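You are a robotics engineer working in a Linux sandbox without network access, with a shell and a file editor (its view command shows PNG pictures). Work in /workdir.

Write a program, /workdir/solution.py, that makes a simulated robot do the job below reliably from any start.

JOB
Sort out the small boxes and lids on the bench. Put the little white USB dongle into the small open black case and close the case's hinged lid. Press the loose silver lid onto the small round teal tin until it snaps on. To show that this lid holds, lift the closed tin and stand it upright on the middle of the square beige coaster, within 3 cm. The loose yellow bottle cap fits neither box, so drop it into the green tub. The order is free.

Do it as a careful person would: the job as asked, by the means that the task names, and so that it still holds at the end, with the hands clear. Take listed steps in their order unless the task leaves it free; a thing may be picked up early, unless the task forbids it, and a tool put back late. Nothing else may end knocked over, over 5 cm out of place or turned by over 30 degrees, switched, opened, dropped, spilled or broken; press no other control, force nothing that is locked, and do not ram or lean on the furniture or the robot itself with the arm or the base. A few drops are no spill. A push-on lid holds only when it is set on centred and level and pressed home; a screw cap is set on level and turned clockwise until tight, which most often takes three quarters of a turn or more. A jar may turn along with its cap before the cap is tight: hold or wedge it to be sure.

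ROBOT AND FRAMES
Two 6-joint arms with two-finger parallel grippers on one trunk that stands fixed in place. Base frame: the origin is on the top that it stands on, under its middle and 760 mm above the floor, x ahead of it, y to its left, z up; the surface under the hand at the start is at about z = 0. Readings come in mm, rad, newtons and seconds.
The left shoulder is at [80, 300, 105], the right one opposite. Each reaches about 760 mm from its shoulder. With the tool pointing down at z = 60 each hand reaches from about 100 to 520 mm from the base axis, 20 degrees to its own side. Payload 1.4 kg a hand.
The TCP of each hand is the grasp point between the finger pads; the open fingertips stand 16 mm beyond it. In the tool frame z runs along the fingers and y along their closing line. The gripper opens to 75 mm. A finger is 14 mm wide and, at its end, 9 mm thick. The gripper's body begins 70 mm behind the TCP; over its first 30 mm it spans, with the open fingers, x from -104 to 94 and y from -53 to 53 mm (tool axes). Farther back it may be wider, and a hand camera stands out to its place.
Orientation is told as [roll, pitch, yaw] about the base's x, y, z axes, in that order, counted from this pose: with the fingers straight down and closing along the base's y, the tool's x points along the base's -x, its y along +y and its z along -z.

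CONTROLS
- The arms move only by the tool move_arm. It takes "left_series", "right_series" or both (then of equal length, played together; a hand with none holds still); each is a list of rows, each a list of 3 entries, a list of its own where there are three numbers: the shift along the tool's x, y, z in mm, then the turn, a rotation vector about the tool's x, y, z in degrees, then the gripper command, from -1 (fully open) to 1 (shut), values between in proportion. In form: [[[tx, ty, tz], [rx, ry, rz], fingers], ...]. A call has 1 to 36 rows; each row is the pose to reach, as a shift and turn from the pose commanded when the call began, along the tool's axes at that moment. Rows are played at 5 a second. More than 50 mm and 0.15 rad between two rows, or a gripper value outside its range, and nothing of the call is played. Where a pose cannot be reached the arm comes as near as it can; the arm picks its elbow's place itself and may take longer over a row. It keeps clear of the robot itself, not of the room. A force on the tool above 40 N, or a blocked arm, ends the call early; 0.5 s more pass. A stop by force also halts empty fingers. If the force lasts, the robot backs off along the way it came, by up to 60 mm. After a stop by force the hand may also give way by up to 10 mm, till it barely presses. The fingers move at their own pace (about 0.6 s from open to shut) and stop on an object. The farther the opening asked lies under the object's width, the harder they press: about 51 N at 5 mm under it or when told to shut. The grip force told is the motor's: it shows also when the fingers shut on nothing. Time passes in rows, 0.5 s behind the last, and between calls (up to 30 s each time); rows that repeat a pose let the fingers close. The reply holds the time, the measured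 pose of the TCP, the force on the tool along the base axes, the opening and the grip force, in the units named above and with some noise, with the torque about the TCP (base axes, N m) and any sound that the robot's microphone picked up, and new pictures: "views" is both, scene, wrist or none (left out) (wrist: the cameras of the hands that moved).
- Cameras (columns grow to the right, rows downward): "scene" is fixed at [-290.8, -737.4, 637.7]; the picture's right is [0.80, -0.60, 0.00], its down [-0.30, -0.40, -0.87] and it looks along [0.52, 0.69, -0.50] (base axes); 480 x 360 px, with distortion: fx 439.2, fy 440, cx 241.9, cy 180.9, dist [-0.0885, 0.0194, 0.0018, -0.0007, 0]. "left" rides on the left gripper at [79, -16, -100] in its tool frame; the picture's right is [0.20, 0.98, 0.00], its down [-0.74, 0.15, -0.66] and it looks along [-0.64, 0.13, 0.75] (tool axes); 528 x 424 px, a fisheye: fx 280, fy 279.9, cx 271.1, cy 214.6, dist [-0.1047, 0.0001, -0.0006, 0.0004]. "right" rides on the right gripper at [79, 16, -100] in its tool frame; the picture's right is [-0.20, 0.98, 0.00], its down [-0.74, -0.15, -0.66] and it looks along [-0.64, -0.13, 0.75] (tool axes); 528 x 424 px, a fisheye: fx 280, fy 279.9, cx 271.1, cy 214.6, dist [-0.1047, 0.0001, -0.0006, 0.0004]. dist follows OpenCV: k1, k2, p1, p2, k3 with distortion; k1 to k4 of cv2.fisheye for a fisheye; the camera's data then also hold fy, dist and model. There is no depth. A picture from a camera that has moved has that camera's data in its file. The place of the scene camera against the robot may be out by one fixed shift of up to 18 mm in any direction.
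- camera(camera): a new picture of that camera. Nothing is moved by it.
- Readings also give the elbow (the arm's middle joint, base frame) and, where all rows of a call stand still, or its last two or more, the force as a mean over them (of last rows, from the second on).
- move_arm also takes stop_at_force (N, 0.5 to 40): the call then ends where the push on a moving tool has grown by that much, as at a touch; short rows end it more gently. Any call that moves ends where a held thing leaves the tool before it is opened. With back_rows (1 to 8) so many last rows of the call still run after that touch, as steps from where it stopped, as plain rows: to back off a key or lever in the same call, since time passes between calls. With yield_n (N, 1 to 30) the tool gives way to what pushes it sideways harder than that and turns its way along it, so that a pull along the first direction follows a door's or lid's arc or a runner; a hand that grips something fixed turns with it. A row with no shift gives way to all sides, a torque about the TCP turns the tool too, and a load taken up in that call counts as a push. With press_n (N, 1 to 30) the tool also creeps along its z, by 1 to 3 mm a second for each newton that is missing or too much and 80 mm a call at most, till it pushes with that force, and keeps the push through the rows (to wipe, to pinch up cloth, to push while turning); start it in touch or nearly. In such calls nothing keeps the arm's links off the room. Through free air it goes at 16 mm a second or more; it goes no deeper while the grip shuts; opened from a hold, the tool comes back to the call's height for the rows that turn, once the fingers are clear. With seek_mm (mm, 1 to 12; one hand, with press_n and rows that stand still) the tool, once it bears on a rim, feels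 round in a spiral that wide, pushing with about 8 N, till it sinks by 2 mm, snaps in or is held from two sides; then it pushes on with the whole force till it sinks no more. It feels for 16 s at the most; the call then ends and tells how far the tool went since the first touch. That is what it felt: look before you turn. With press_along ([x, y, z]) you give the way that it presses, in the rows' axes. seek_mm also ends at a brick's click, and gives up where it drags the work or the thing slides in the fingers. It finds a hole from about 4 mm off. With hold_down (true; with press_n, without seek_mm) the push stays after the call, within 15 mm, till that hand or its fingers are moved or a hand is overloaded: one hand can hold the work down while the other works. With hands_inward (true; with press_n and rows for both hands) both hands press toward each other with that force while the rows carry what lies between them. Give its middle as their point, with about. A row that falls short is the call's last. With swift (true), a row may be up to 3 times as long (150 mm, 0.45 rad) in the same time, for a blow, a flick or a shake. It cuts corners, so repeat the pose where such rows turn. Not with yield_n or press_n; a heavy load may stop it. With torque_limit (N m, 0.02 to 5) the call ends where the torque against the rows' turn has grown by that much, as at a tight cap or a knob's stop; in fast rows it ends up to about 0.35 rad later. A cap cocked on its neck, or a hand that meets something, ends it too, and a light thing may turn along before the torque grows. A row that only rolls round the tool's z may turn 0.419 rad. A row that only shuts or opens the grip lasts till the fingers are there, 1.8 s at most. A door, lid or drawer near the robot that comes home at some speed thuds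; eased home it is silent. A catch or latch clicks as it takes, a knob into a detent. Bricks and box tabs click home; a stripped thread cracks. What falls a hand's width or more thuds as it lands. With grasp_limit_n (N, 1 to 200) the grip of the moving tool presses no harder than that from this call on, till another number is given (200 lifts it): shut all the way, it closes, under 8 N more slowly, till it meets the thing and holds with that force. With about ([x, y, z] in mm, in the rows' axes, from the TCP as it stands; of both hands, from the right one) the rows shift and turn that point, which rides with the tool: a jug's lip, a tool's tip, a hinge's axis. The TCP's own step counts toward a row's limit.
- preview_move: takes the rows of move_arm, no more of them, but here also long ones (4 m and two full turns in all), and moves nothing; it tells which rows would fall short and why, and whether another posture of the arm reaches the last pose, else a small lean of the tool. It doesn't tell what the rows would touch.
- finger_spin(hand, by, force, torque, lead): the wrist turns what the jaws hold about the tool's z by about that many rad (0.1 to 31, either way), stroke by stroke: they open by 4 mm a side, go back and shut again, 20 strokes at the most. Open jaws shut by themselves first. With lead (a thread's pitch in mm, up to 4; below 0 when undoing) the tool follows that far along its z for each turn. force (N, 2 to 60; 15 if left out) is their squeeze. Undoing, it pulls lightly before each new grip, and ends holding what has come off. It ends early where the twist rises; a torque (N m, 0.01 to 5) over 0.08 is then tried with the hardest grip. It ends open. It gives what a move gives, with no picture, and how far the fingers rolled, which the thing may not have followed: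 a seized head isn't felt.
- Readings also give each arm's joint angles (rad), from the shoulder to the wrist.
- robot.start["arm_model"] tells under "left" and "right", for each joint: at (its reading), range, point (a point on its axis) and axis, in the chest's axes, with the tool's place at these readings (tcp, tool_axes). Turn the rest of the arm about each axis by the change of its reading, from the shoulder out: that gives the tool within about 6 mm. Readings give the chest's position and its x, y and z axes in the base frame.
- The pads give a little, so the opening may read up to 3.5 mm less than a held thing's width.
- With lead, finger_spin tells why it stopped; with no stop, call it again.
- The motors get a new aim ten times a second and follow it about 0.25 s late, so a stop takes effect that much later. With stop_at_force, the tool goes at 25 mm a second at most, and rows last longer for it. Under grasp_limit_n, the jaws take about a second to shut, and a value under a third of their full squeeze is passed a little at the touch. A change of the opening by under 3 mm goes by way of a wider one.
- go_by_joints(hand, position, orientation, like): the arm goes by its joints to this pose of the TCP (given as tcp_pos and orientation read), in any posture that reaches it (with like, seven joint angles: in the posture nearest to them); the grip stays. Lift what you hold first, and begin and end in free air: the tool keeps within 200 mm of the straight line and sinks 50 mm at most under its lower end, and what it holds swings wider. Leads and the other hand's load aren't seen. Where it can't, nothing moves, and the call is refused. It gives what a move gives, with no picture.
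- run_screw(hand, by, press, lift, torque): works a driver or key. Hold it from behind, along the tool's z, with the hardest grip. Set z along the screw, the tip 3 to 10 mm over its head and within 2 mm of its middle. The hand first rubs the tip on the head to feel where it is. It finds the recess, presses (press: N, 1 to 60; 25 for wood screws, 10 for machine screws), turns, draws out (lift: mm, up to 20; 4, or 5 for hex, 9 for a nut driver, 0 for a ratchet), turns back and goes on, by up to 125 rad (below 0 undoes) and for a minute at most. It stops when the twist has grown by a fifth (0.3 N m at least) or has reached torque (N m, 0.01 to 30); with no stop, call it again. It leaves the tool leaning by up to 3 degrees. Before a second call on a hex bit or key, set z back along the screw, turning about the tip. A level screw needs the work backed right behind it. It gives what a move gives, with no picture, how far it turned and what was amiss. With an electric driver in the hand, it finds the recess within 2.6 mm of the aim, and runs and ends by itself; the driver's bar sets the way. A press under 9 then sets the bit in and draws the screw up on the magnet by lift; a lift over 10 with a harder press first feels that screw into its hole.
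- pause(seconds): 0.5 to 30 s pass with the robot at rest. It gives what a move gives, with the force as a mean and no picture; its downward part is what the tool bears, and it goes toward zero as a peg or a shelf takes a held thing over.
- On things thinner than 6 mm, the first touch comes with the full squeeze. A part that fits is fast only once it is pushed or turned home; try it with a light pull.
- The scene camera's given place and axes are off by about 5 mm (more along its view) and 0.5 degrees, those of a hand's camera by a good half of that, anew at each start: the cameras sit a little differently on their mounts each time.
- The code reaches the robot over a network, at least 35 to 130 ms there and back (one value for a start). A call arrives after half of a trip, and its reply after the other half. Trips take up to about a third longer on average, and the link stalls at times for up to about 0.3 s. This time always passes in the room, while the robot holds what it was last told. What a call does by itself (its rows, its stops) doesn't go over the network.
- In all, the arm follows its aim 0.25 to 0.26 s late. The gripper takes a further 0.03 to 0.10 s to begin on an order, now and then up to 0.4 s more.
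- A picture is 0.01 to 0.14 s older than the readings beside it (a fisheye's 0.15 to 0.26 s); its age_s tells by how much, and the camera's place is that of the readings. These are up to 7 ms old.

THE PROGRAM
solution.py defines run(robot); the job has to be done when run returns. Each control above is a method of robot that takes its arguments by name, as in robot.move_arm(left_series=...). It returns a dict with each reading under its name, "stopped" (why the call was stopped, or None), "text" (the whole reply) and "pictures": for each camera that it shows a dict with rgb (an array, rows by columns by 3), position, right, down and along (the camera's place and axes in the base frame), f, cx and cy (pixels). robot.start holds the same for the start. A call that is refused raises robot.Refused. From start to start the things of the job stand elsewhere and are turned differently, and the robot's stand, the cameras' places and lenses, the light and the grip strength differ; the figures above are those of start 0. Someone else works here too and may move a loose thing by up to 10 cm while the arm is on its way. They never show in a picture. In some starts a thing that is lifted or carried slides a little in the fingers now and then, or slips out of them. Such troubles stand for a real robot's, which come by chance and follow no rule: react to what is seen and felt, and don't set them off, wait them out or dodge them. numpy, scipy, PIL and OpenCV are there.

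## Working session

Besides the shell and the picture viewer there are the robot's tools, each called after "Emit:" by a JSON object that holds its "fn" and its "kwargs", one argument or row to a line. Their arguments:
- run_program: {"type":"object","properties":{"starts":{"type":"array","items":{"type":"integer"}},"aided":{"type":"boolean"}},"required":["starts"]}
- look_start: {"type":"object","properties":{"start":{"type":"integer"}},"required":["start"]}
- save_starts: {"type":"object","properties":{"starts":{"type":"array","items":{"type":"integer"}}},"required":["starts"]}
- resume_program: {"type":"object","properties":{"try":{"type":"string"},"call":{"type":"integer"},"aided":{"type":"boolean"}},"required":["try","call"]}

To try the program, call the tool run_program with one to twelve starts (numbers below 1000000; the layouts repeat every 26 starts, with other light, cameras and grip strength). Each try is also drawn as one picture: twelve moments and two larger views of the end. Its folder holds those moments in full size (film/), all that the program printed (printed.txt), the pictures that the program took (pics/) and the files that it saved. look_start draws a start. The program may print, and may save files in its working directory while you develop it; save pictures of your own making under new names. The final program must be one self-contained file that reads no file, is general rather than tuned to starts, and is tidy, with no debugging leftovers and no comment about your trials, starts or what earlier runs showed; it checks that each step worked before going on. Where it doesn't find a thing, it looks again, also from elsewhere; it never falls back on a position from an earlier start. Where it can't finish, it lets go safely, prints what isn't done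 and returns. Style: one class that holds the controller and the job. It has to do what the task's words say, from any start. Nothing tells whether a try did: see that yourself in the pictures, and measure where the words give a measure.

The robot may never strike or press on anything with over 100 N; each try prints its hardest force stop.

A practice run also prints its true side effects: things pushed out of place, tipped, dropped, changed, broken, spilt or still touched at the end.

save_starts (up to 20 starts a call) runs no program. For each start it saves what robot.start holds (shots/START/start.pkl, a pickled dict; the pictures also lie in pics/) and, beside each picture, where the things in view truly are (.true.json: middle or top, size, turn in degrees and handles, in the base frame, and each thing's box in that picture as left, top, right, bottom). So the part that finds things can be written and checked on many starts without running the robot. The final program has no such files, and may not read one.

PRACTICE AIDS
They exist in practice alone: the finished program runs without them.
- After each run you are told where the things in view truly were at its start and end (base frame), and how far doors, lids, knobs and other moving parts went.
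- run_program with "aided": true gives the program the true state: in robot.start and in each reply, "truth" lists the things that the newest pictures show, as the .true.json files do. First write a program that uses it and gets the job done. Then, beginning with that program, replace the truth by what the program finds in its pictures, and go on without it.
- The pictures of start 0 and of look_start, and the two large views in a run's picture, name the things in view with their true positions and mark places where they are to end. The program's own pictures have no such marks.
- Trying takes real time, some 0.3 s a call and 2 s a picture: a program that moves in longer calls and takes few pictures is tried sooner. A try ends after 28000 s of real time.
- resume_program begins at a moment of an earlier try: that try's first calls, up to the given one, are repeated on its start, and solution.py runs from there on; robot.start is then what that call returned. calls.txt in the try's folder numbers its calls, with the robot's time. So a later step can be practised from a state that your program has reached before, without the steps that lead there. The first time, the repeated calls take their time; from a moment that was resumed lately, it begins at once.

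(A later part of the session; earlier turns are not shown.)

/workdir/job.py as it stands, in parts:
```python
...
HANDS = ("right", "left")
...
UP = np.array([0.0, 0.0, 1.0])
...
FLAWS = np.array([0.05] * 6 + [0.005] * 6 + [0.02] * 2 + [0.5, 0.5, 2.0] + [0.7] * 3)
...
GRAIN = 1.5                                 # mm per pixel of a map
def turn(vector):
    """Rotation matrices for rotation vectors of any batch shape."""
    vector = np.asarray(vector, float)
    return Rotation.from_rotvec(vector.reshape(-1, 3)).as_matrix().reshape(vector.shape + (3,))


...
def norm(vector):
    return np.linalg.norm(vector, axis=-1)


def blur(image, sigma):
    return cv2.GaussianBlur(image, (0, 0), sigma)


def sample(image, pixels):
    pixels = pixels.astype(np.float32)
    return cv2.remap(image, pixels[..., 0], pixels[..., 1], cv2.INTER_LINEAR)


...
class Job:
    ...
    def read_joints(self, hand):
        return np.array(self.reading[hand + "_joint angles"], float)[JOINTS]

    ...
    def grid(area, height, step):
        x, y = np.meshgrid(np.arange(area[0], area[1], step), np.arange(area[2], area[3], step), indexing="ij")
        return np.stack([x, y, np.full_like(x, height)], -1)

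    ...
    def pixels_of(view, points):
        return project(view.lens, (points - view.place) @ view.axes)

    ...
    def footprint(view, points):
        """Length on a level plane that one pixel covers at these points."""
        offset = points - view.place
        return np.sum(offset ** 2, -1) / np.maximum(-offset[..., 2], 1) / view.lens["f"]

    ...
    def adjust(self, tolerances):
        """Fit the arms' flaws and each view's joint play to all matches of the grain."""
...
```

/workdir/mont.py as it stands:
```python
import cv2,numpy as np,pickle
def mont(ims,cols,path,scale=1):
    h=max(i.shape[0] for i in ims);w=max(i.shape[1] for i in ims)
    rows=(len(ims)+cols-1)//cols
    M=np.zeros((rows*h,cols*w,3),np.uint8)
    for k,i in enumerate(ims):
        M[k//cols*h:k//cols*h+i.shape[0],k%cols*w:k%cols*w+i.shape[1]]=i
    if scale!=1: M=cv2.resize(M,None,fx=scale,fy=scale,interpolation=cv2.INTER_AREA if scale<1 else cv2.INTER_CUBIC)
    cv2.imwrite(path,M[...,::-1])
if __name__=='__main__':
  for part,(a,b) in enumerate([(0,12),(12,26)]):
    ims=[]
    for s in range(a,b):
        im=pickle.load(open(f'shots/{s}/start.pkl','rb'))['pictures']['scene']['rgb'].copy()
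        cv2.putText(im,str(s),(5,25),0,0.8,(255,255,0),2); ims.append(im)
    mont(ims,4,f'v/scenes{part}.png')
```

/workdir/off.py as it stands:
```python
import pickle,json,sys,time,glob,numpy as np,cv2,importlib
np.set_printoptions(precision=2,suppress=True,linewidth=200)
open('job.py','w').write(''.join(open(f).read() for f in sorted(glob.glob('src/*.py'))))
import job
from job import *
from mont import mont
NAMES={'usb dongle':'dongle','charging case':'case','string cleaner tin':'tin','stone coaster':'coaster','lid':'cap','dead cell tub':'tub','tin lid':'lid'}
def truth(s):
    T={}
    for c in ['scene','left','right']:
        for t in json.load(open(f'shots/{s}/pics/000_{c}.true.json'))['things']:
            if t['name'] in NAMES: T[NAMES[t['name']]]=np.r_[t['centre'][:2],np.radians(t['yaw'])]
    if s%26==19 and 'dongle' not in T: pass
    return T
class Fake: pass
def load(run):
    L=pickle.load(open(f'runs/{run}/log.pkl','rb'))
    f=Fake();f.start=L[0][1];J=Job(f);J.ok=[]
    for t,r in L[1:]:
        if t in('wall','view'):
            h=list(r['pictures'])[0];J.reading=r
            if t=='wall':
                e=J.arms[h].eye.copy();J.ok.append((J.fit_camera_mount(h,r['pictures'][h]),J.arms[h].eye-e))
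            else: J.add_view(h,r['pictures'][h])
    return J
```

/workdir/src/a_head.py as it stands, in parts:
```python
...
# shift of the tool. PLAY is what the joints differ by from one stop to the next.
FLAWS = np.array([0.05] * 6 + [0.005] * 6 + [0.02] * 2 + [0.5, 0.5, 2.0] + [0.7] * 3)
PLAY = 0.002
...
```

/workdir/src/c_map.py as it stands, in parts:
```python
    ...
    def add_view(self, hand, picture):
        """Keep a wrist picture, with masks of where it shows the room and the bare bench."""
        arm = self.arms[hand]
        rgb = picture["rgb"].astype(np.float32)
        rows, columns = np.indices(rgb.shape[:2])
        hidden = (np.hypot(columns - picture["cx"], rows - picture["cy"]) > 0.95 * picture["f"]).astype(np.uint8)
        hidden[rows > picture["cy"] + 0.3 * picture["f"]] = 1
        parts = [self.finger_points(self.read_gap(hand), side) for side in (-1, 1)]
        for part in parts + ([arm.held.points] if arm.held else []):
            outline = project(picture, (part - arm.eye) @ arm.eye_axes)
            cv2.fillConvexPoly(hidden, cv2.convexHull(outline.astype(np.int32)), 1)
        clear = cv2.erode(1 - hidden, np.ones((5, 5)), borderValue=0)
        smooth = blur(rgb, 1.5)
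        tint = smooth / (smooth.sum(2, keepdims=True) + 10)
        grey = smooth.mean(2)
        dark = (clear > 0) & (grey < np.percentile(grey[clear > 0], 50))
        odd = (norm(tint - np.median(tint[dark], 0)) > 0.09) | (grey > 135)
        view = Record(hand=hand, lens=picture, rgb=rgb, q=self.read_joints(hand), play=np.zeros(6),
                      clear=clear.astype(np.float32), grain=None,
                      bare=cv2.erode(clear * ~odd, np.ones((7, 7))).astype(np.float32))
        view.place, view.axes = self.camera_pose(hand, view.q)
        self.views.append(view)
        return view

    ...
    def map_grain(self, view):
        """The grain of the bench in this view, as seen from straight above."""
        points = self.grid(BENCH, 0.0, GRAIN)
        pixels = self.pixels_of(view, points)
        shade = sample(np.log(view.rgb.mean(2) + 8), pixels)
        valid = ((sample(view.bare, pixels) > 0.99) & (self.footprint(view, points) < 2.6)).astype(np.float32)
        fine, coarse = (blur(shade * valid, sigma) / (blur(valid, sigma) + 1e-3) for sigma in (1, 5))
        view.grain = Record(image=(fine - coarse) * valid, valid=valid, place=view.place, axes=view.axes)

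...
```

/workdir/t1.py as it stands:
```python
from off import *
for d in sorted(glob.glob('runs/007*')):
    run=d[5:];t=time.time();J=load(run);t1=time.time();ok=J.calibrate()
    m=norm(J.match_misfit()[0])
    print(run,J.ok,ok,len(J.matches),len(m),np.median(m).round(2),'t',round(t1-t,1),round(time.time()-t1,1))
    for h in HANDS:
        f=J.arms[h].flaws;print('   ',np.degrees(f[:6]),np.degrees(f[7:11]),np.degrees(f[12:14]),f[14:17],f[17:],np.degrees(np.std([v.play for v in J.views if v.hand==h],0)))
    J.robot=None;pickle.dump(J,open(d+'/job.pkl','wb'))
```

```bash
cd /workdir && cat > t2.py <<'E'
from off import *
ims=[]
for d in sorted(glob.glob('runs/007*'))[:12]:
    J=pickle.load(open(d+'/job.pkl','rb'));T=truth(int(d.split('start')[1]))
    for nm,hgt,r,n in (('dongle',8,35,3),('lid',12,45,4),('tin',78,45,4),('cap',13,35,1)):
        x,y,a=T[nm]
        P=J.grid((x-r,x+r,y-r,y+r),hgt,r/75+1e-6)
        L=[]
        for v in J.views:
            u=J.pixels_of(v,P);m=sample(v.clear,u);fp=J.footprint(v,P)
            L.append(((m/fp**2).mean(),sample(v.rgb,u)*m[...,None]))
        L.sort(key=lambda t:-t[0])
        for w,im in L[:n]:
            ims.append((255*np.clip(im/255,0,1)**.7).astype(np.uint8))
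mont(ims,12,'v/a.png')
E
python t2.py
```

```text
(no output)
```

View /workdir/v/a.png

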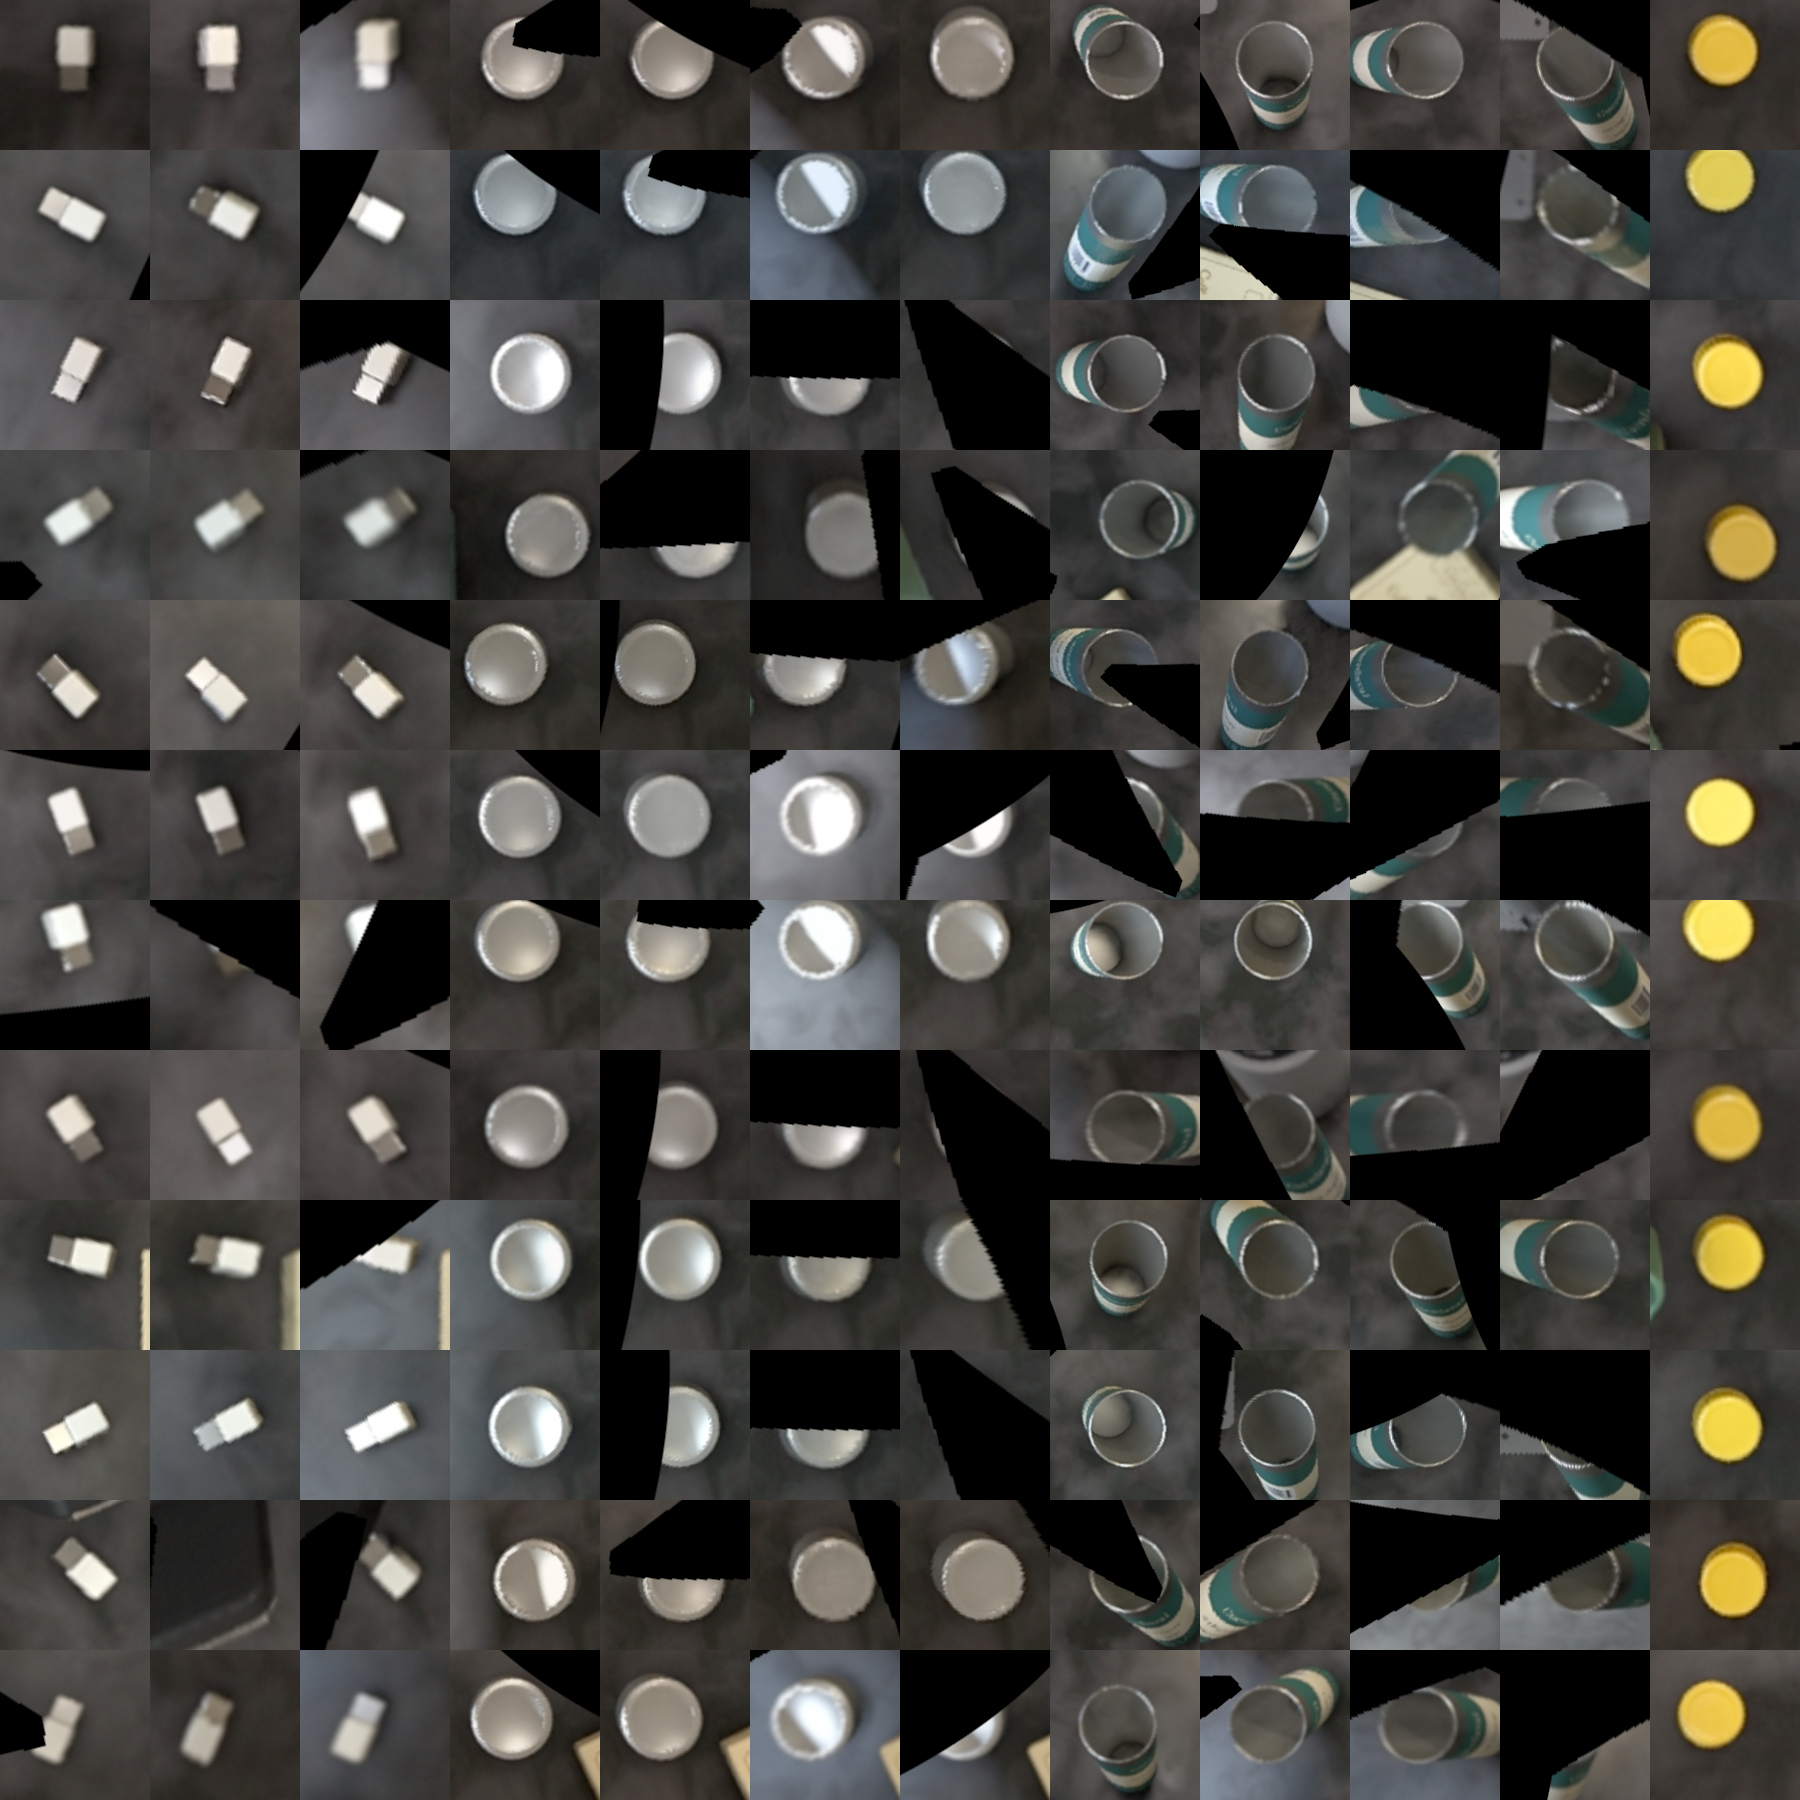

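```bash
cd /workdir && cat > src/a_shapes.py <<'E'
def outline(length, width, corner, centre=(0, 0), count=48):
    """Points evenly spread round a rounded rectangle, as x, y and the angle of the normal."""
    angle = np.linspace(0, 2 * np.pi, 361) + 1e-6
    normal = np.c_[np.cos(angle), np.sin(angle)]
    path = corner * normal + np.sign(normal) * (length / 2 - corner, width / 2 - corner) + centre
    run = np.r_[0, np.cumsum(norm(np.diff(path, axis=0)))]
    spots = (np.arange(count) + 0.5) / count * run[-1]
    return np.stack([np.interp(spots, run, values) for values in (path[:, 0], path[:, 1], angle)], 1)


def bar(length, y, count=10):
    """Points along an edge that runs along x, in the form of an outline."""
    return np.c_[np.linspace(-length / 2, length / 2, count), np.full(count, y), np.full(count, np.pi / 2)]


def shape(size, edges, patch, colour, period=0):
    """What a thing looks like.

    size: length, width, corner radius and height. edges: outlines by their height. patch: a height
    and points that show its colour. colour: ranges of redness, blueness and brightness, as logarithms
    against the bench. period: the turn, in degrees, after which it looks the same (0 if round).
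    """
    return Record(size=size, edges=edges, patch=patch, colour=np.array(colour), period=period)


GREY = [(-0.25, 0.25), (-0.3, 0.3)]
TEAL = [(-3, -0.3), (-0.2, 0.4), (-2, 2)]
SHAPES = {
    "cap": shape((32, 32, 16, 13), {12.5: outline(32, 32, 16)}, (12.5, outline(20, 20, 10, count=8)),
                 [(-0.2, 0.5), (-4, -0.7), (0.3, 4)]),
    "tub": shape((110, 110, 10, 70), {70: outline(108, 108, 10)}, (70, outline(80, 80, 20, count=16)),
                 [(-2, -0.2), (-2, -0.12), (-2, 2)], 90),
    "coaster": shape((102, 102, 4, 11), {11: outline(102, 102, 4)}, (11, outline(84, 84, 4, count=16)),
                     [(-0.1, 0.35), (-0.8, -0.15), (0.4, 4)], 90),
    "lid": shape((48, 48, 24, 12), {11.5: outline(48, 48, 24)}, (11.5, outline(30, 30, 15, count=8)),
                 GREY + [(0.25, 4)]),
    "tin": shape((46, 46, 23, 78), {78: outline(45, 45, 22.5)}, (12, outline(40, 40, 20, count=16)), TEAL),
    "dongle": shape((29, 14, 1, 8), {7: np.r_[outline(17, 14, 1, count=24), outline(12, 12, 0.5, (14.5, 0), 16)]},
                    (7, outline(11, 8, 1, count=8)), GREY + [(0.6, 4)], 360),
    "case": shape((66, 58, 7, 30), {30: outline(64, 56, 6), 86.5: np.r_[bar(50, 39.5), bar(50, 47.5)]},
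                  (30, outline(50, 42, 6, count=12)), [(-0.4, 0.4), (-0.5, 0.5), (-4, 0.2)], 360),
}


E
cat > src/d_find.py <<'E'
    # ------------------------------------------------------------------ finding things

    def evidence(self, views, points, step, colour):
        """Edge direction (as a doubled angle) and colour match on a level grid, pooled over views."""
        total = np.zeros(points.shape[:2] + (3,), np.float32)
        weights = np.full(points.shape[:2], 1e-4, np.float32)
        for view in views:
            pixels = self.pixels_of(view, points)
            footprint = self.footprint(view, points).astype(np.float32)
            seen = cv2.erode(sample(view.clear, pixels), np.ones((3, 3))) * (footprint < 3.5)
            if not seen.any():
                continue
            image = sample(view.tones, pixels)
            across, along = np.gradient(blur(image, max(0.5, 0.6 / step)), step, axis=(0, 1))
            xx, yy, xy = (np.mean(a * b, 2) for a, b in ((across, across), (along, along), (across, along)))
            strength = xx + yy + (0.035 / np.maximum(footprint, 0.8)) ** 2
            tint = image @ np.array([[1, 0, 1 / 3], [-1, -1, 1 / 3], [0, 1, 1 / 3]], np.float32)
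            outside = np.maximum(colour[:, 0] - tint, tint - colour[:, 1]).max(2)
            weight = seen / np.maximum(footprint, 0.8) ** 2
            total += weight[..., None] * np.dstack([(xx - yy) / strength, 2 * xy / strength,
                                                    np.clip(1 - outside / 0.12, 0, 1)])
            weights += weight
        return np.moveaxis(total / weights[..., None], 2, 0).copy()

    def scan(self, look, views, area, step, yaws):
        """The best fit of a shape with its middle in the area."""
        reach = max(norm(edge[:, :2]).max() for edge in look.edges.values())
        pad = int(reach / step) + 3
        wide = np.array(area) + pad * step * np.array([-1, 1, -1, 1])
        fields = {height: self.evidence(views, self.grid(wide, height, step), step, look.colour)
                  for height in {*look.edges, look.patch[0]}}
        rows, columns = np.array(fields[look.patch[0]].shape[1:]) - 2 * pad

        def shifted(height, points, yaw):
            offsets = np.rint(points[:, :2] @ turn(UP * yaw)[:2, :2].T / step).astype(int) + pad
            return [fields[height][:, i:i + rows, j:j + columns] for i, j in offsets]

        best = None
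        for yaw in yaws:
            edges = np.zeros((rows, columns), np.float32)
            for height, points in look.edges.items():
                for field, angle in zip(shifted(height, points, yaw), 2 * (points[:, 2] + yaw)):
                    edges += field[0] * np.float32(np.cos(angle)) + field[1] * np.float32(np.sin(angle))
            edges /= sum(map(len, look.edges.values()))
            colour = sum(field[2] for field in shifted(*look.patch, yaw)) / len(look.patch[1])
            score = edges * np.minimum(colour / 0.5, 1)
            i, j = np.unravel_index(score.argmax(), score.shape)
            if best is None or score[i, j] > best.score:
                best = Record(place=np.array([area[0] + i * step, area[2] + j * step, 0.0]), yaw=yaw,
                              score=float(score[i, j]), edges=float(edges[i, j]), colour=float(colour[i, j]))
        return best

    def search(self, name, views, near=None, within=0):
        """Where the named thing shows best in these views: on the whole bench, or near a place."""
        look = SHAPES[name]
        area = np.array([50.0, 460.0, -600.0, 500.0])
        if near is not None:
            area = np.repeat(near[:2], 2) + within * np.array([-1, 1, -1, 1])
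        rough = self.scan(look, views, area, GRAIN, np.radians(np.arange(0, look.period or 1, 6)))
        area = np.repeat(rough.place[:2], 2) + (-4, 4, -4, 4)
        return self.scan(look, views, area, 0.4, rough.yaw + np.radians(np.arange(-6, 7) if look.period else [0]))

E
python - <<'E'
import re
s=open('/workdir/src/c_map.py').read()
s=s.replace("""        view = Record(hand=hand, lens=picture, rgb=rgb, q=self.read_joints(hand), play=np.zeros(6),
                      clear=clear.astype(np.float32), grain=None,
""","""        tones = np.log(rgb + 8)
        view = Record(hand=hand, lens=picture, q=self.read_joints(hand), play=np.zeros(6), grain=None,
                      tones=tones - np.median(tones[dark], 0), clear=clear.astype(np.float32),
""").replace("np.log(view.rgb.mean(2) + 8)","view.tones.mean(2)")
open('/workdir/src/c_map.py','w').write(s)
E
python t1.py > /dev/null
cat > t3.py <<'E'
from off import *
def simfit(A,B):
    a=A[:,0]+1j*A[:,1];b=B[:,0]+1j*B[:,1];w=np.ones(len(a))
    for i in range(20):
        M=np.c_[a-a.mean(),np.ones(len(a))];k=np.linalg.lstsq(M*w[:,None],b*w,rcond=None)[0];r=b-M@k;w=1/np.sqrt(1+np.abs(r)**2/2)
    return k,r,a.mean()
if __name__=='__main__':
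  for d in sorted(glob.glob('runs/007*')):
    J=pickle.load(open(d+'/job.pkl','rb'));T=truth(int(d.split('start')[1]));t=time.time()
    F={n:J.search(n,J.views) for n in SHAPES}
    k,r,m=simfit(np.array([T[n][:2] for n in F]),np.array([F[n].place[:2] for n in F]))
    print(d,'scale %.4f rot %.2f'%(abs(k[0]),np.degrees(np.angle(k[0]))),'shift',np.round(k[1]-m,1),'t',round(time.time()-t,1))
    for n,e in zip(F,r):
        p=SHAPES[n].period or 1e-9
        print('    %-8s err %5.1f %5.1f yaw %6.1f score %.2f edges %.2f col %.2f'%(n,e.real,e.imag,(np.degrees(F[n].yaw-T[n][2])+p/2)%p-p/2,F[n].score,F[n].edges,F[n].colour))
    J.things=F;pickle.dump(J,open(d+'/job.pkl','wb'))
E
python t3.py
```

```text
runs/007_start27 scale 0.9957 rot -0.35 shift (-9-2.2j) t 22.1
    cap      err  -1.1  -0.1 yaw    0.0 score 0.94 edges 0.94 col 0.99
    tub      err   0.8  -0.3 yaw   -1.0 score 0.91 edges 0.91 col 0.97
    coaster  err  -0.1   0.8 yaw   -1.0 score 0.97 edges 0.97 col 1.00
    lid      err  -0.6   0.1 yaw    0.0 score 0.98 edges 0.98 col 1.00
    tin      err   1.2  -0.1 yaw    0.0 score 0.47 edges 0.79 col 0.30
    dongle   err  -5.8   0.7 yaw    1.0 score 0.82 edges 0.82 col 1.00
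    case     err   0.4  -0.5 yaw   -1.0 score 0.69 edges 0.69 col 0.97
runs/007_start28 scale 1.0034 rot -2.38 shift (-14.5-2.7j) t 22.3
    cap      err   0.5   0.6 yaw    0.0 score 0.94 edges 0.94 col 0.95
    tub      err  -0.3  -0.3 yaw   -2.0 score 0.90 edges 0.90 col 0.97
    coaster  err   0.3  -0.6 yaw   -2.0 score 0.97 edges 0.97 col 1.00
    lid      err  -0.3   0.4 yaw    0.0 score 0.98 edges 0.98 col 1.00
    tin      err  -0.4  -1.8 yaw   -0.0 score 0.71 edges 0.72 col 0.49
    dongle   err   1.8   3.5 yaw   -3.0 score 0.85 edges 0.85 col 1.00
    case     err  -0.1   0.2 yaw   -2.0 score 0.69 edges 0.69 col 0.94
runs/007_start29 scale 0.9994 rot 0.61 shift (-2+1.9j) t 19.0
    cap      err   0.0   0.2 yaw    0.0 score 0.94 edges 0.94 col 0.78
    tub      err  -1.4   1.7 yaw    0.0 score 0.94 edges 0.94 col 0.87
    coaster  err   0.6  -0.1 yaw    1.0 score 0.94 edges 0.94 col 1.00
    lid      err  -0.0  -0.6 yaw    0.0 score 0.97 edges 0.97 col 1.00
    tin      err   1.1  -1.8 yaw    0.0 score 0.70 edges 0.81 col 0.43
    dongle   err  -4.5   1.4 yaw    3.0 score 0.87 edges 0.87 col 1.00
    case     err  -0.1   0.3 yaw    0.0 score 0.68 edges 0.68 col 0.98
runs/007_start31 scale 0.9972 rot 3.39 shift (0.3+10.1j) t 22.3
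    cap      err  -0.2   0.4 yaw    0.0 score 0.95 edges 0.95 col 0.96
    tub      err -23.9 -71.4 yaw    2.0 score 0.61 edges 0.61 col 0.71
    coaster  err   1.2  -0.1 yaw    3.0 score 0.95 edges 0.95 col 0.98
    lid      err   0.1  -0.8 yaw    0.0 score 0.97 edges 0.97 col 1.00
    tin      err  -0.5   1.7 yaw   -0.0 score 0.51 edges 0.76 col 0.34
    dongle   err   4.7  -2.8 yaw    3.0 score 0.81 edges 0.81 col 1.00
    case     err  -1.0  -0.2 yaw    3.0 score 0.65 edges 0.65 col 0.97
runs/007_start32 scale 1.0018 rot -2.34 shift (-2.1-8.6j) t 18.0
    cap      err   0.1   0.3 yaw    0.0 score 0.89 edges 0.89 col 0.89
    tub      err   0.2   0.2 yaw   -2.0 score 0.90 edges 0.90 col 0.85
    coaster  err  -0.2  -0.6 yaw   -2.0 score 0.98 edges 0.98 col 1.00
    lid      err  -0.9  -0.3 yaw    0.0 score 0.97 edges 0.97 col 1.00
    tin      err   0.5  -1.2 yaw    0.0 score 0.75 edges 0.77 col 0.49
    dongle   err   4.8   3.8 yaw   -2.0 score 0.87 edges 0.87 col 1.00
    case     err  -0.0   1.0 yaw   -2.0 score 0.68 edges 0.68 col 0.96
runs/007_start34 scale 0.9944 rot -0.71 shift (-4.7-2.4j) t 19.1
    cap      err   0.6  -1.2 yaw    0.0 score 0.96 edges 0.96 col 0.89
    tub      err  -0.2   0.6 yaw    0.0 score 0.94 edges 0.94 col 0.82
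    coaster  err   0.3   0.2 yaw    0.0 score 0.98 edges 0.98 col 1.00
    lid      err   0.3  -1.1 yaw    0.0 score 0.98 edges 0.98 col 1.00
    tin      err  -0.5   2.0 yaw    0.0 score 0.68 edges 0.68 col 0.57
    dongle   err  -5.2  -1.5 yaw   -1.0 score 0.89 edges 0.89 col 1.00
    case     err  -0.2   0.1 yaw   -1.0 score 0.77 edges 0.77 col 1.00
runs/007_start37 scale 0.9964 rot -0.88 shift (-20.5-3.3j) t 20.4
    cap      err   0.3  -0.3 yaw    0.0 score 0.94 edges 0.94 col 0.77
    tub      err  -1.0  -0.3 yaw   -1.0 score 0.95 edges 0.95 col 0.92
    coaster  err   0.4   0.6 yaw   -1.0 score 0.98 edges 0.98 col 1.00
    lid      err   0.6  -0.2 yaw    0.0 score 0.97 edges 0.97 col 1.00
    tin      err   1.3   1.4 yaw   -0.0 score 0.40 edges 0.81 col 0.24
    dongle   err  -5.7  -2.3 yaw    2.0 score 0.76 edges 0.76 col 1.00
    case     err  -0.8  -0.3 yaw   -2.0 score 0.74 edges 0.74 col 0.90
runs/007_start39 scale 0.9999 rot -0.40 shift (1.9+0.6j) t 20.1
    cap      err   0.1   0.3 yaw    0.0 score 0.96 edges 0.96 col 0.80
    tub      err   1.6  -0.2 yaw    0.0 score 0.91 edges 0.91 col 0.99
    coaster  err  -1.0  -0.9 yaw   -0.0 score 0.98 edges 0.98 col 1.00
    lid      err  -0.6  -0.2 yaw    0.0 score 0.97 edges 0.97 col 1.00
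    tin      err  -0.4   0.9 yaw    0.0 score 0.81 edges 0.81 col 0.55
    dongle   err  -5.8  -4.9 yaw    0.0 score 0.87 edges 0.87 col 1.00
    case     err   1.8  -0.3 yaw    0.0 score 0.69 edges 0.69 col 0.95
runs/007_start42 scale 0.9973 rot 0.25 shift (-9.6+2.8j) t 19.2
    cap      err  -0.2  -0.0 yaw    0.0 score 0.87 edges 0.87 col 0.87
    tub      err  -0.0   0.8 yaw    0.0 score 0.94 edges 0.94 col 0.81
    coaster  err  -0.1  -0.1 yaw    1.0 score 0.97 edges 0.97 col 1.00
    lid      err   0.1  -0.8 yaw    0.0 score 0.98 edges 0.98 col 1.00
    tin      err   0.9  -2.6 yaw    0.0 score 0.50 edges 0.77 col 0.32
    dongle   err   0.7   4.5 yaw    1.0 score 0.82 edges 0.82 col 1.00
    case     err  -0.0   0.3 yaw    2.0 score 0.79 edges 0.79 col 0.89
runs/007_start43 scale 0.9974 rot 0.49 shift (1.2+1.9j) t 28.1
    cap      err   0.5   0.3 yaw    0.0 score 0.92 edges 0.92 col 0.83
    tub      err  -0.2   1.1 yaw    1.0 score 0.92 edges 0.92 col 0.82
    coaster  err  -0.3  -0.4 yaw    1.0 score 0.96 edges 0.96 col 1.00
    lid      err  -1.1  -1.2 yaw    0.0 score 0.97 edges 0.97 col 1.00
    tin      err   0.3  -1.4 yaw   -0.0 score 0.54 edges 0.89 col 0.31
    dongle   err  -2.1   4.6 yaw    3.0 score 0.82 edges 0.82 col 1.00
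    case     err   0.6   0.3 yaw   -1.0 score 0.64 edges 0.64 col 0.90
runs/007_start47 scale 1.0055 rot 0.91 shift (2.6+4.6j) t 27.8
    cap      err   0.8  -0.4 yaw    0.0 score 0.92 edges 0.92 col 0.96
    tub      err   0.2   0.2 yaw    1.0 score 0.91 edges 0.91 col 0.97
    coaster  err  -3.4  -0.7 yaw    1.0 score 0.95 edges 0.95 col 1.00
    lid      err  -2.0  -0.6 yaw    0.0 score 0.97 edges 0.97 col 1.00
    tin      err  -0.1   0.1 yaw   -0.0 score 0.79 edges 0.79 col 0.50
    dongle   err   1.5   1.5 yaw    4.0 score 0.67 edges 0.67 col 0.81
    case     err  -0.0  -0.2 yaw    1.0 score 0.75 edges 0.75 col 1.00
runs/007_start51 scale 0.9940 rot -1.19 shift (-1.9-8.6j) t 25.2
    cap      err   0.7   0.2 yaw    0.0 score 0.95 edges 0.95 col 0.91
    tub      err   0.2  -3.1 yaw   -2.0 score 0.93 edges 0.93 col 0.72
    coaster  err  -0.6   1.0 yaw   -1.0 score 0.97 edges 0.97 col 1.00
    lid      err  -0.3  -0.1 yaw    0.0 score 0.97 edges 0.97 col 1.00
    tin      err  -1.8   3.0 yaw    0.0 score 0.47 edges 0.81 col 0.29
    dongle   err   5.5  -0.6 yaw    1.0 score 0.84 edges 0.84 col 1.00
    case     err  -0.0  -0.6 yaw   -1.0 score 0.75 edges 0.75 col 1.00
```

```bash
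cd /workdir && cat > t4.py <<'E'
from off import *
from t3 import simfit
P={'base':job.FLAWS.copy(),
 'loose':np.array([0.05]*6+[0.005]*6+[0.02]*2+[10,10,2.0]+[0.7]*3),
 'loosez':np.array([0.05]*6+[0.005]*6+[0.02]*2+[10,10,8.0]+[0.7]*3),
 'loosez2':np.array([0.05]*6+[0.007]*6+[0.02]*2+[10,10,8.0]+[1.5]*3),
}
for nm,pr in P.items():
  job.FLAWS[:]=pr;out=[];FL=[]
  for d in sorted(glob.glob('runs/007*')):
    J=pickle.load(open(d+'/job.pkl','rb'));T=truth(int(d.split('start')[1]))
    T['dongle'][:2]-=6*np.array([np.cos(T['dongle'][2]),np.sin(T['dongle'][2])])
    if d.endswith('31'): T['tub'][:2]=355,-313
    J.adjust((2,2,.8,.8,.8,.8))
    F={}
    for n in SHAPES:
        f=J.things[n];r=J.scan(SHAPES[n],J.views,np.repeat(f.place[:2],2)+(-30,30,-30,30),1.5,f.yaw+np.radians([-3,0,3] if SHAPES[n].period else [0]))
        F[n]=J.scan(SHAPES[n],J.views,np.repeat(r.place[:2],2)+(-3,3,-3,3),.4,r.yaw+np.radians([-1,0,1] if SHAPES[n].period else [0]))
    k,r,m=simfit(np.array([T[n][:2] for n in F]),np.array([F[n].place[:2] for n in F]))
    out.append(np.r_[(abs(k[0])-1)*1000,np.degrees(np.angle(k[0])),abs(k[1]-m),np.abs(r),np.mean([f.edges for f in F.values()])]);FL+=[J.arms[h].flaws for h in HANDS]
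  out=np.array(out);print(nm,'rms',np.sqrt((out**2).mean(0)),'scale',out[:,0]);FL=np.array(FL)
  FL[:,:14]=np.degrees(FL[:,:14]);print('  mean',FL.mean(0));print('  std ',FL.std(0))
E
python t4.py
```

```text
base rms [3.29 1.45 9.84 0.85 1.27 0.64 0.84 1.83 0.84 1.63 0.87] scale [-4.27  2.1  -2.32  2.82  1.91 -5.41 -3.65 -1.42 -2.42 -5.17 -3.62 -0.59]
  mean [-0.08 -0.12  0.67 -0.15 -0.09  0.36  0.    0.07  0.06  0.12  0.34  0.01 -0.02 -0.92 -0.    0.   -0.38 -0.32  0.34 -0.07]
  std  [1.47 0.38 0.41 1.86 1.07 1.92 0.   0.02 0.03 0.05 0.09 0.   0.17 0.3  0.01 0.12 0.21 0.22 0.21 0.09]
loose rms [3.3  1.01 8.98 1.21 1.38 0.56 0.83 1.86 0.77 1.91 0.87] scale [ 0.68  2.2   0.17  2.36  1.03 -6.75 -5.11  1.08 -3.81 -3.18 -4.54  0.86]
  mean [-0.07 -0.09  0.64 -0.13 -0.1   0.37  0.    0.07  0.06  0.12  0.34  0.01 -0.02 -0.92 -0.   -0.   -0.35 -0.28  0.34 -0.07]
  std  [1.03 0.33 0.41 1.85 1.07 1.92 0.   0.02 0.03 0.05 0.09 0.   0.18 0.3  2.34 0.84 0.17 0.17 0.21 0.09]
loosez rms [3.44 1.01 9.04 0.93 1.21 0.66 0.83 1.74 0.81 1.83 0.87] scale [ 0.02  1.45 -1.57  1.75  0.55 -7.27 -5.26 -0.44 -4.21 -4.34 -4.07  0.65]
  mean [-0.08 -0.08  0.2   0.39 -0.1   0.37  0.    0.06  0.04  0.11  0.34  0.01 -0.02 -0.92 -0.    0.   -2.76 -0.34  0.34 -0.09]
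  std  [1.03 0.32 0.51 1.79 1.07 1.92 0.   0.02 0.03 0.05 0.09 0.   0.18 0.3  2.33 0.8  1.29 0.17 0.21 0.09]
loosez2 rms [3.95 0.99 9.12 0.77 1.13 0.64 0.82 1.91 0.88 1.7  0.87] scale [-1.32  0.72 -1.83  2.01 -0.67 -5.73 -6.79  0.06 -3.86 -4.79 -5.12 -5.86]
  mean [-0.09 -0.14  0.09  0.45 -0.09  0.35  0.    0.07  0.06  0.21  0.43  0.02 -0.01 -0.93 -0.   -0.   -3.3  -0.46  0.43 -0.19]
  std  [1.03 0.33 0.46 1.78 1.07 1.92 0.   0.02 0.05 0.1  0.12 0.01 0.17 0.3  2.33 0.81 1.27 0.26 0.27 0.32]
```

```bash
cd /workdir && sed -i 's/\[0.005\] \* 6 + \[0.02\] \* 2 + \[0.5, 0.5, 2.0\] + \[0.7\] \* 3/[0.007] * 6 + [0.02] * 2 + [4.0] * 3 + [0.7] * 3/' src/a_head.py && cat > t5.py <<'E'
from off import *
ims=[]
J=pickle.load(open('runs/007_start39/job.pkl','rb'))
print({n:f.place for n,f in J.things.items()})
for x in (440,455,470,490,520):
    z,y=np.meshgrid(np.arange(220,-20,-1.),np.arange(100,-400,-1.),indexing='ij');P=np.stack([0*z+x,y,z],-1)
    a=0;w=1e-3
    for v in J.views[:7]:
        u=J.pixels_of(v,P);m=sample(v.clear,u)[...,None];a=a+m*np.exp(sample(v.tones,u));w=w+m
    im=np.clip(a/w*35,0,255).astype(np.uint8);cv2.putText(im,str(x),(5,20),0,.6,(255,255,0));im[::20,:8]=255;ims.append(im)
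mont(ims,2,'v/a.png',1.5)
E
python t5.py
```

```text
{'cap': array([ 251. , -208.9,    0. ]), 'tub': array([ 324.2, -391.9,    0. ]), 'coaster': array([361.3, -10.9,   0. ]), 'lid': array([ 350.8, -130.1,    0. ]), 'tin': array([118.2,  29.6,   0. ]), 'dongle': array([154.3, 106.5,   0. ]), 'case': array([318.3, 160. ,   0. ])}
```

View /workdir/v/a.png

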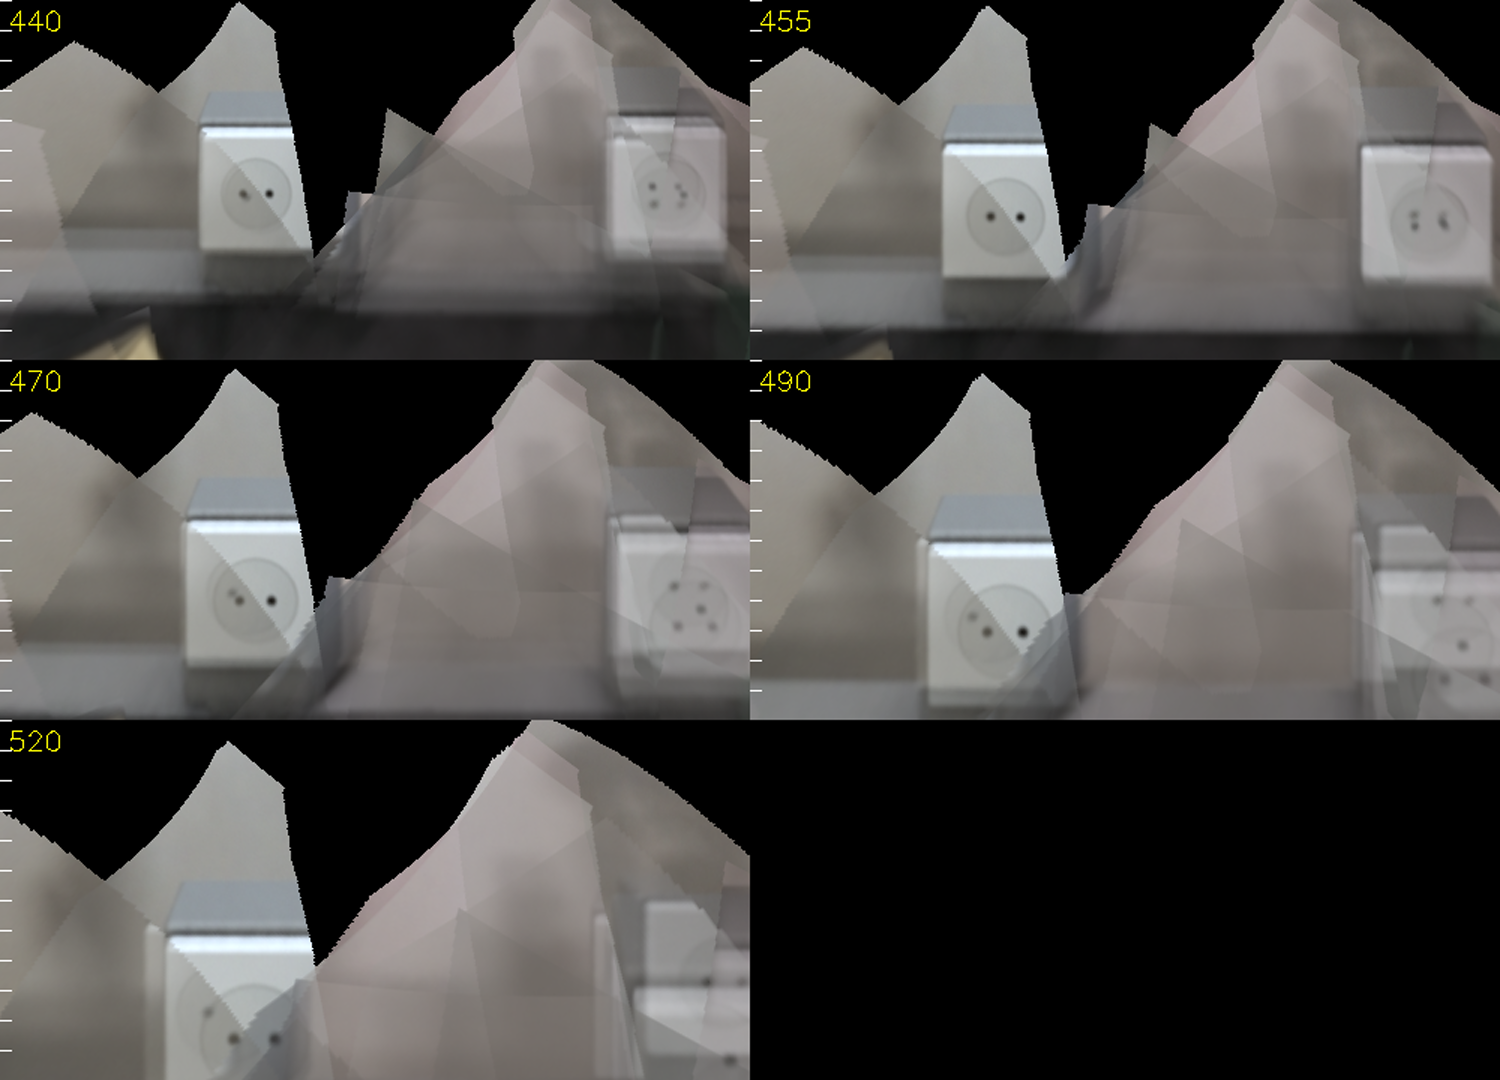

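Emit:
{"fn": "look_start", "kwargs": {
  "start": 16
}}

```text
t: 0.0
left_tcp_pos: [398.8, 297.1, 120.2]
left_orientation: [-0.005, -0.005, 0.005]
left_wrist_force: [-1.1, -0.2, 0.1]
left_ft_torque: [-0.05, -0.01, -0.02]
left_finger_gap: 75.0
left_grasp_force: 0.0
left_joint angles: [0.005, 0.428, 0.0, 1.321, 1.388, 1.566, 0.009]
left_elbow: [189.1, 299.6, 345.6]
right_tcp_pos: [398.8, -297.6, 131.1]
right_orientation: [0.005, -0.005, -0.005]
right_wrist_force: [-0.8, 0.2, 0.1]
right_ft_torque: [0.02, -0.01, 0.0]
right_finger_gap: 74.9
right_grasp_force: 0.1
right_joint angles: [0.003, 0.433, 0.0, 1.271, 1.431, 1.566, 0.009]
right_elbow: [190.0, -302.1, 344.2]
chest position: [-0.1, 0.0, 104.9]
chest axes: [[1.0, 0.0, 0.0], [0.0, 1.0, 0.0], [0.0, 0.0, 1.0]]
pictures: runs/009_start16/pics/000_scene.png, runs/009_start16/pics/000_right.png, runs/009_start16/pics/000_left.png
```

```bash
cd /workdir && python - <<'E'
import cv2
from mont import mont
import pickle
ims=[pickle.load(open(f'shots/{s}/start.pkl','rb'))['pictures']['scene']['rgb'] for s in (0,16,8,17)]
mont(ims,2,'v/a.png',1.8)
E
```

```text
(no output)
```

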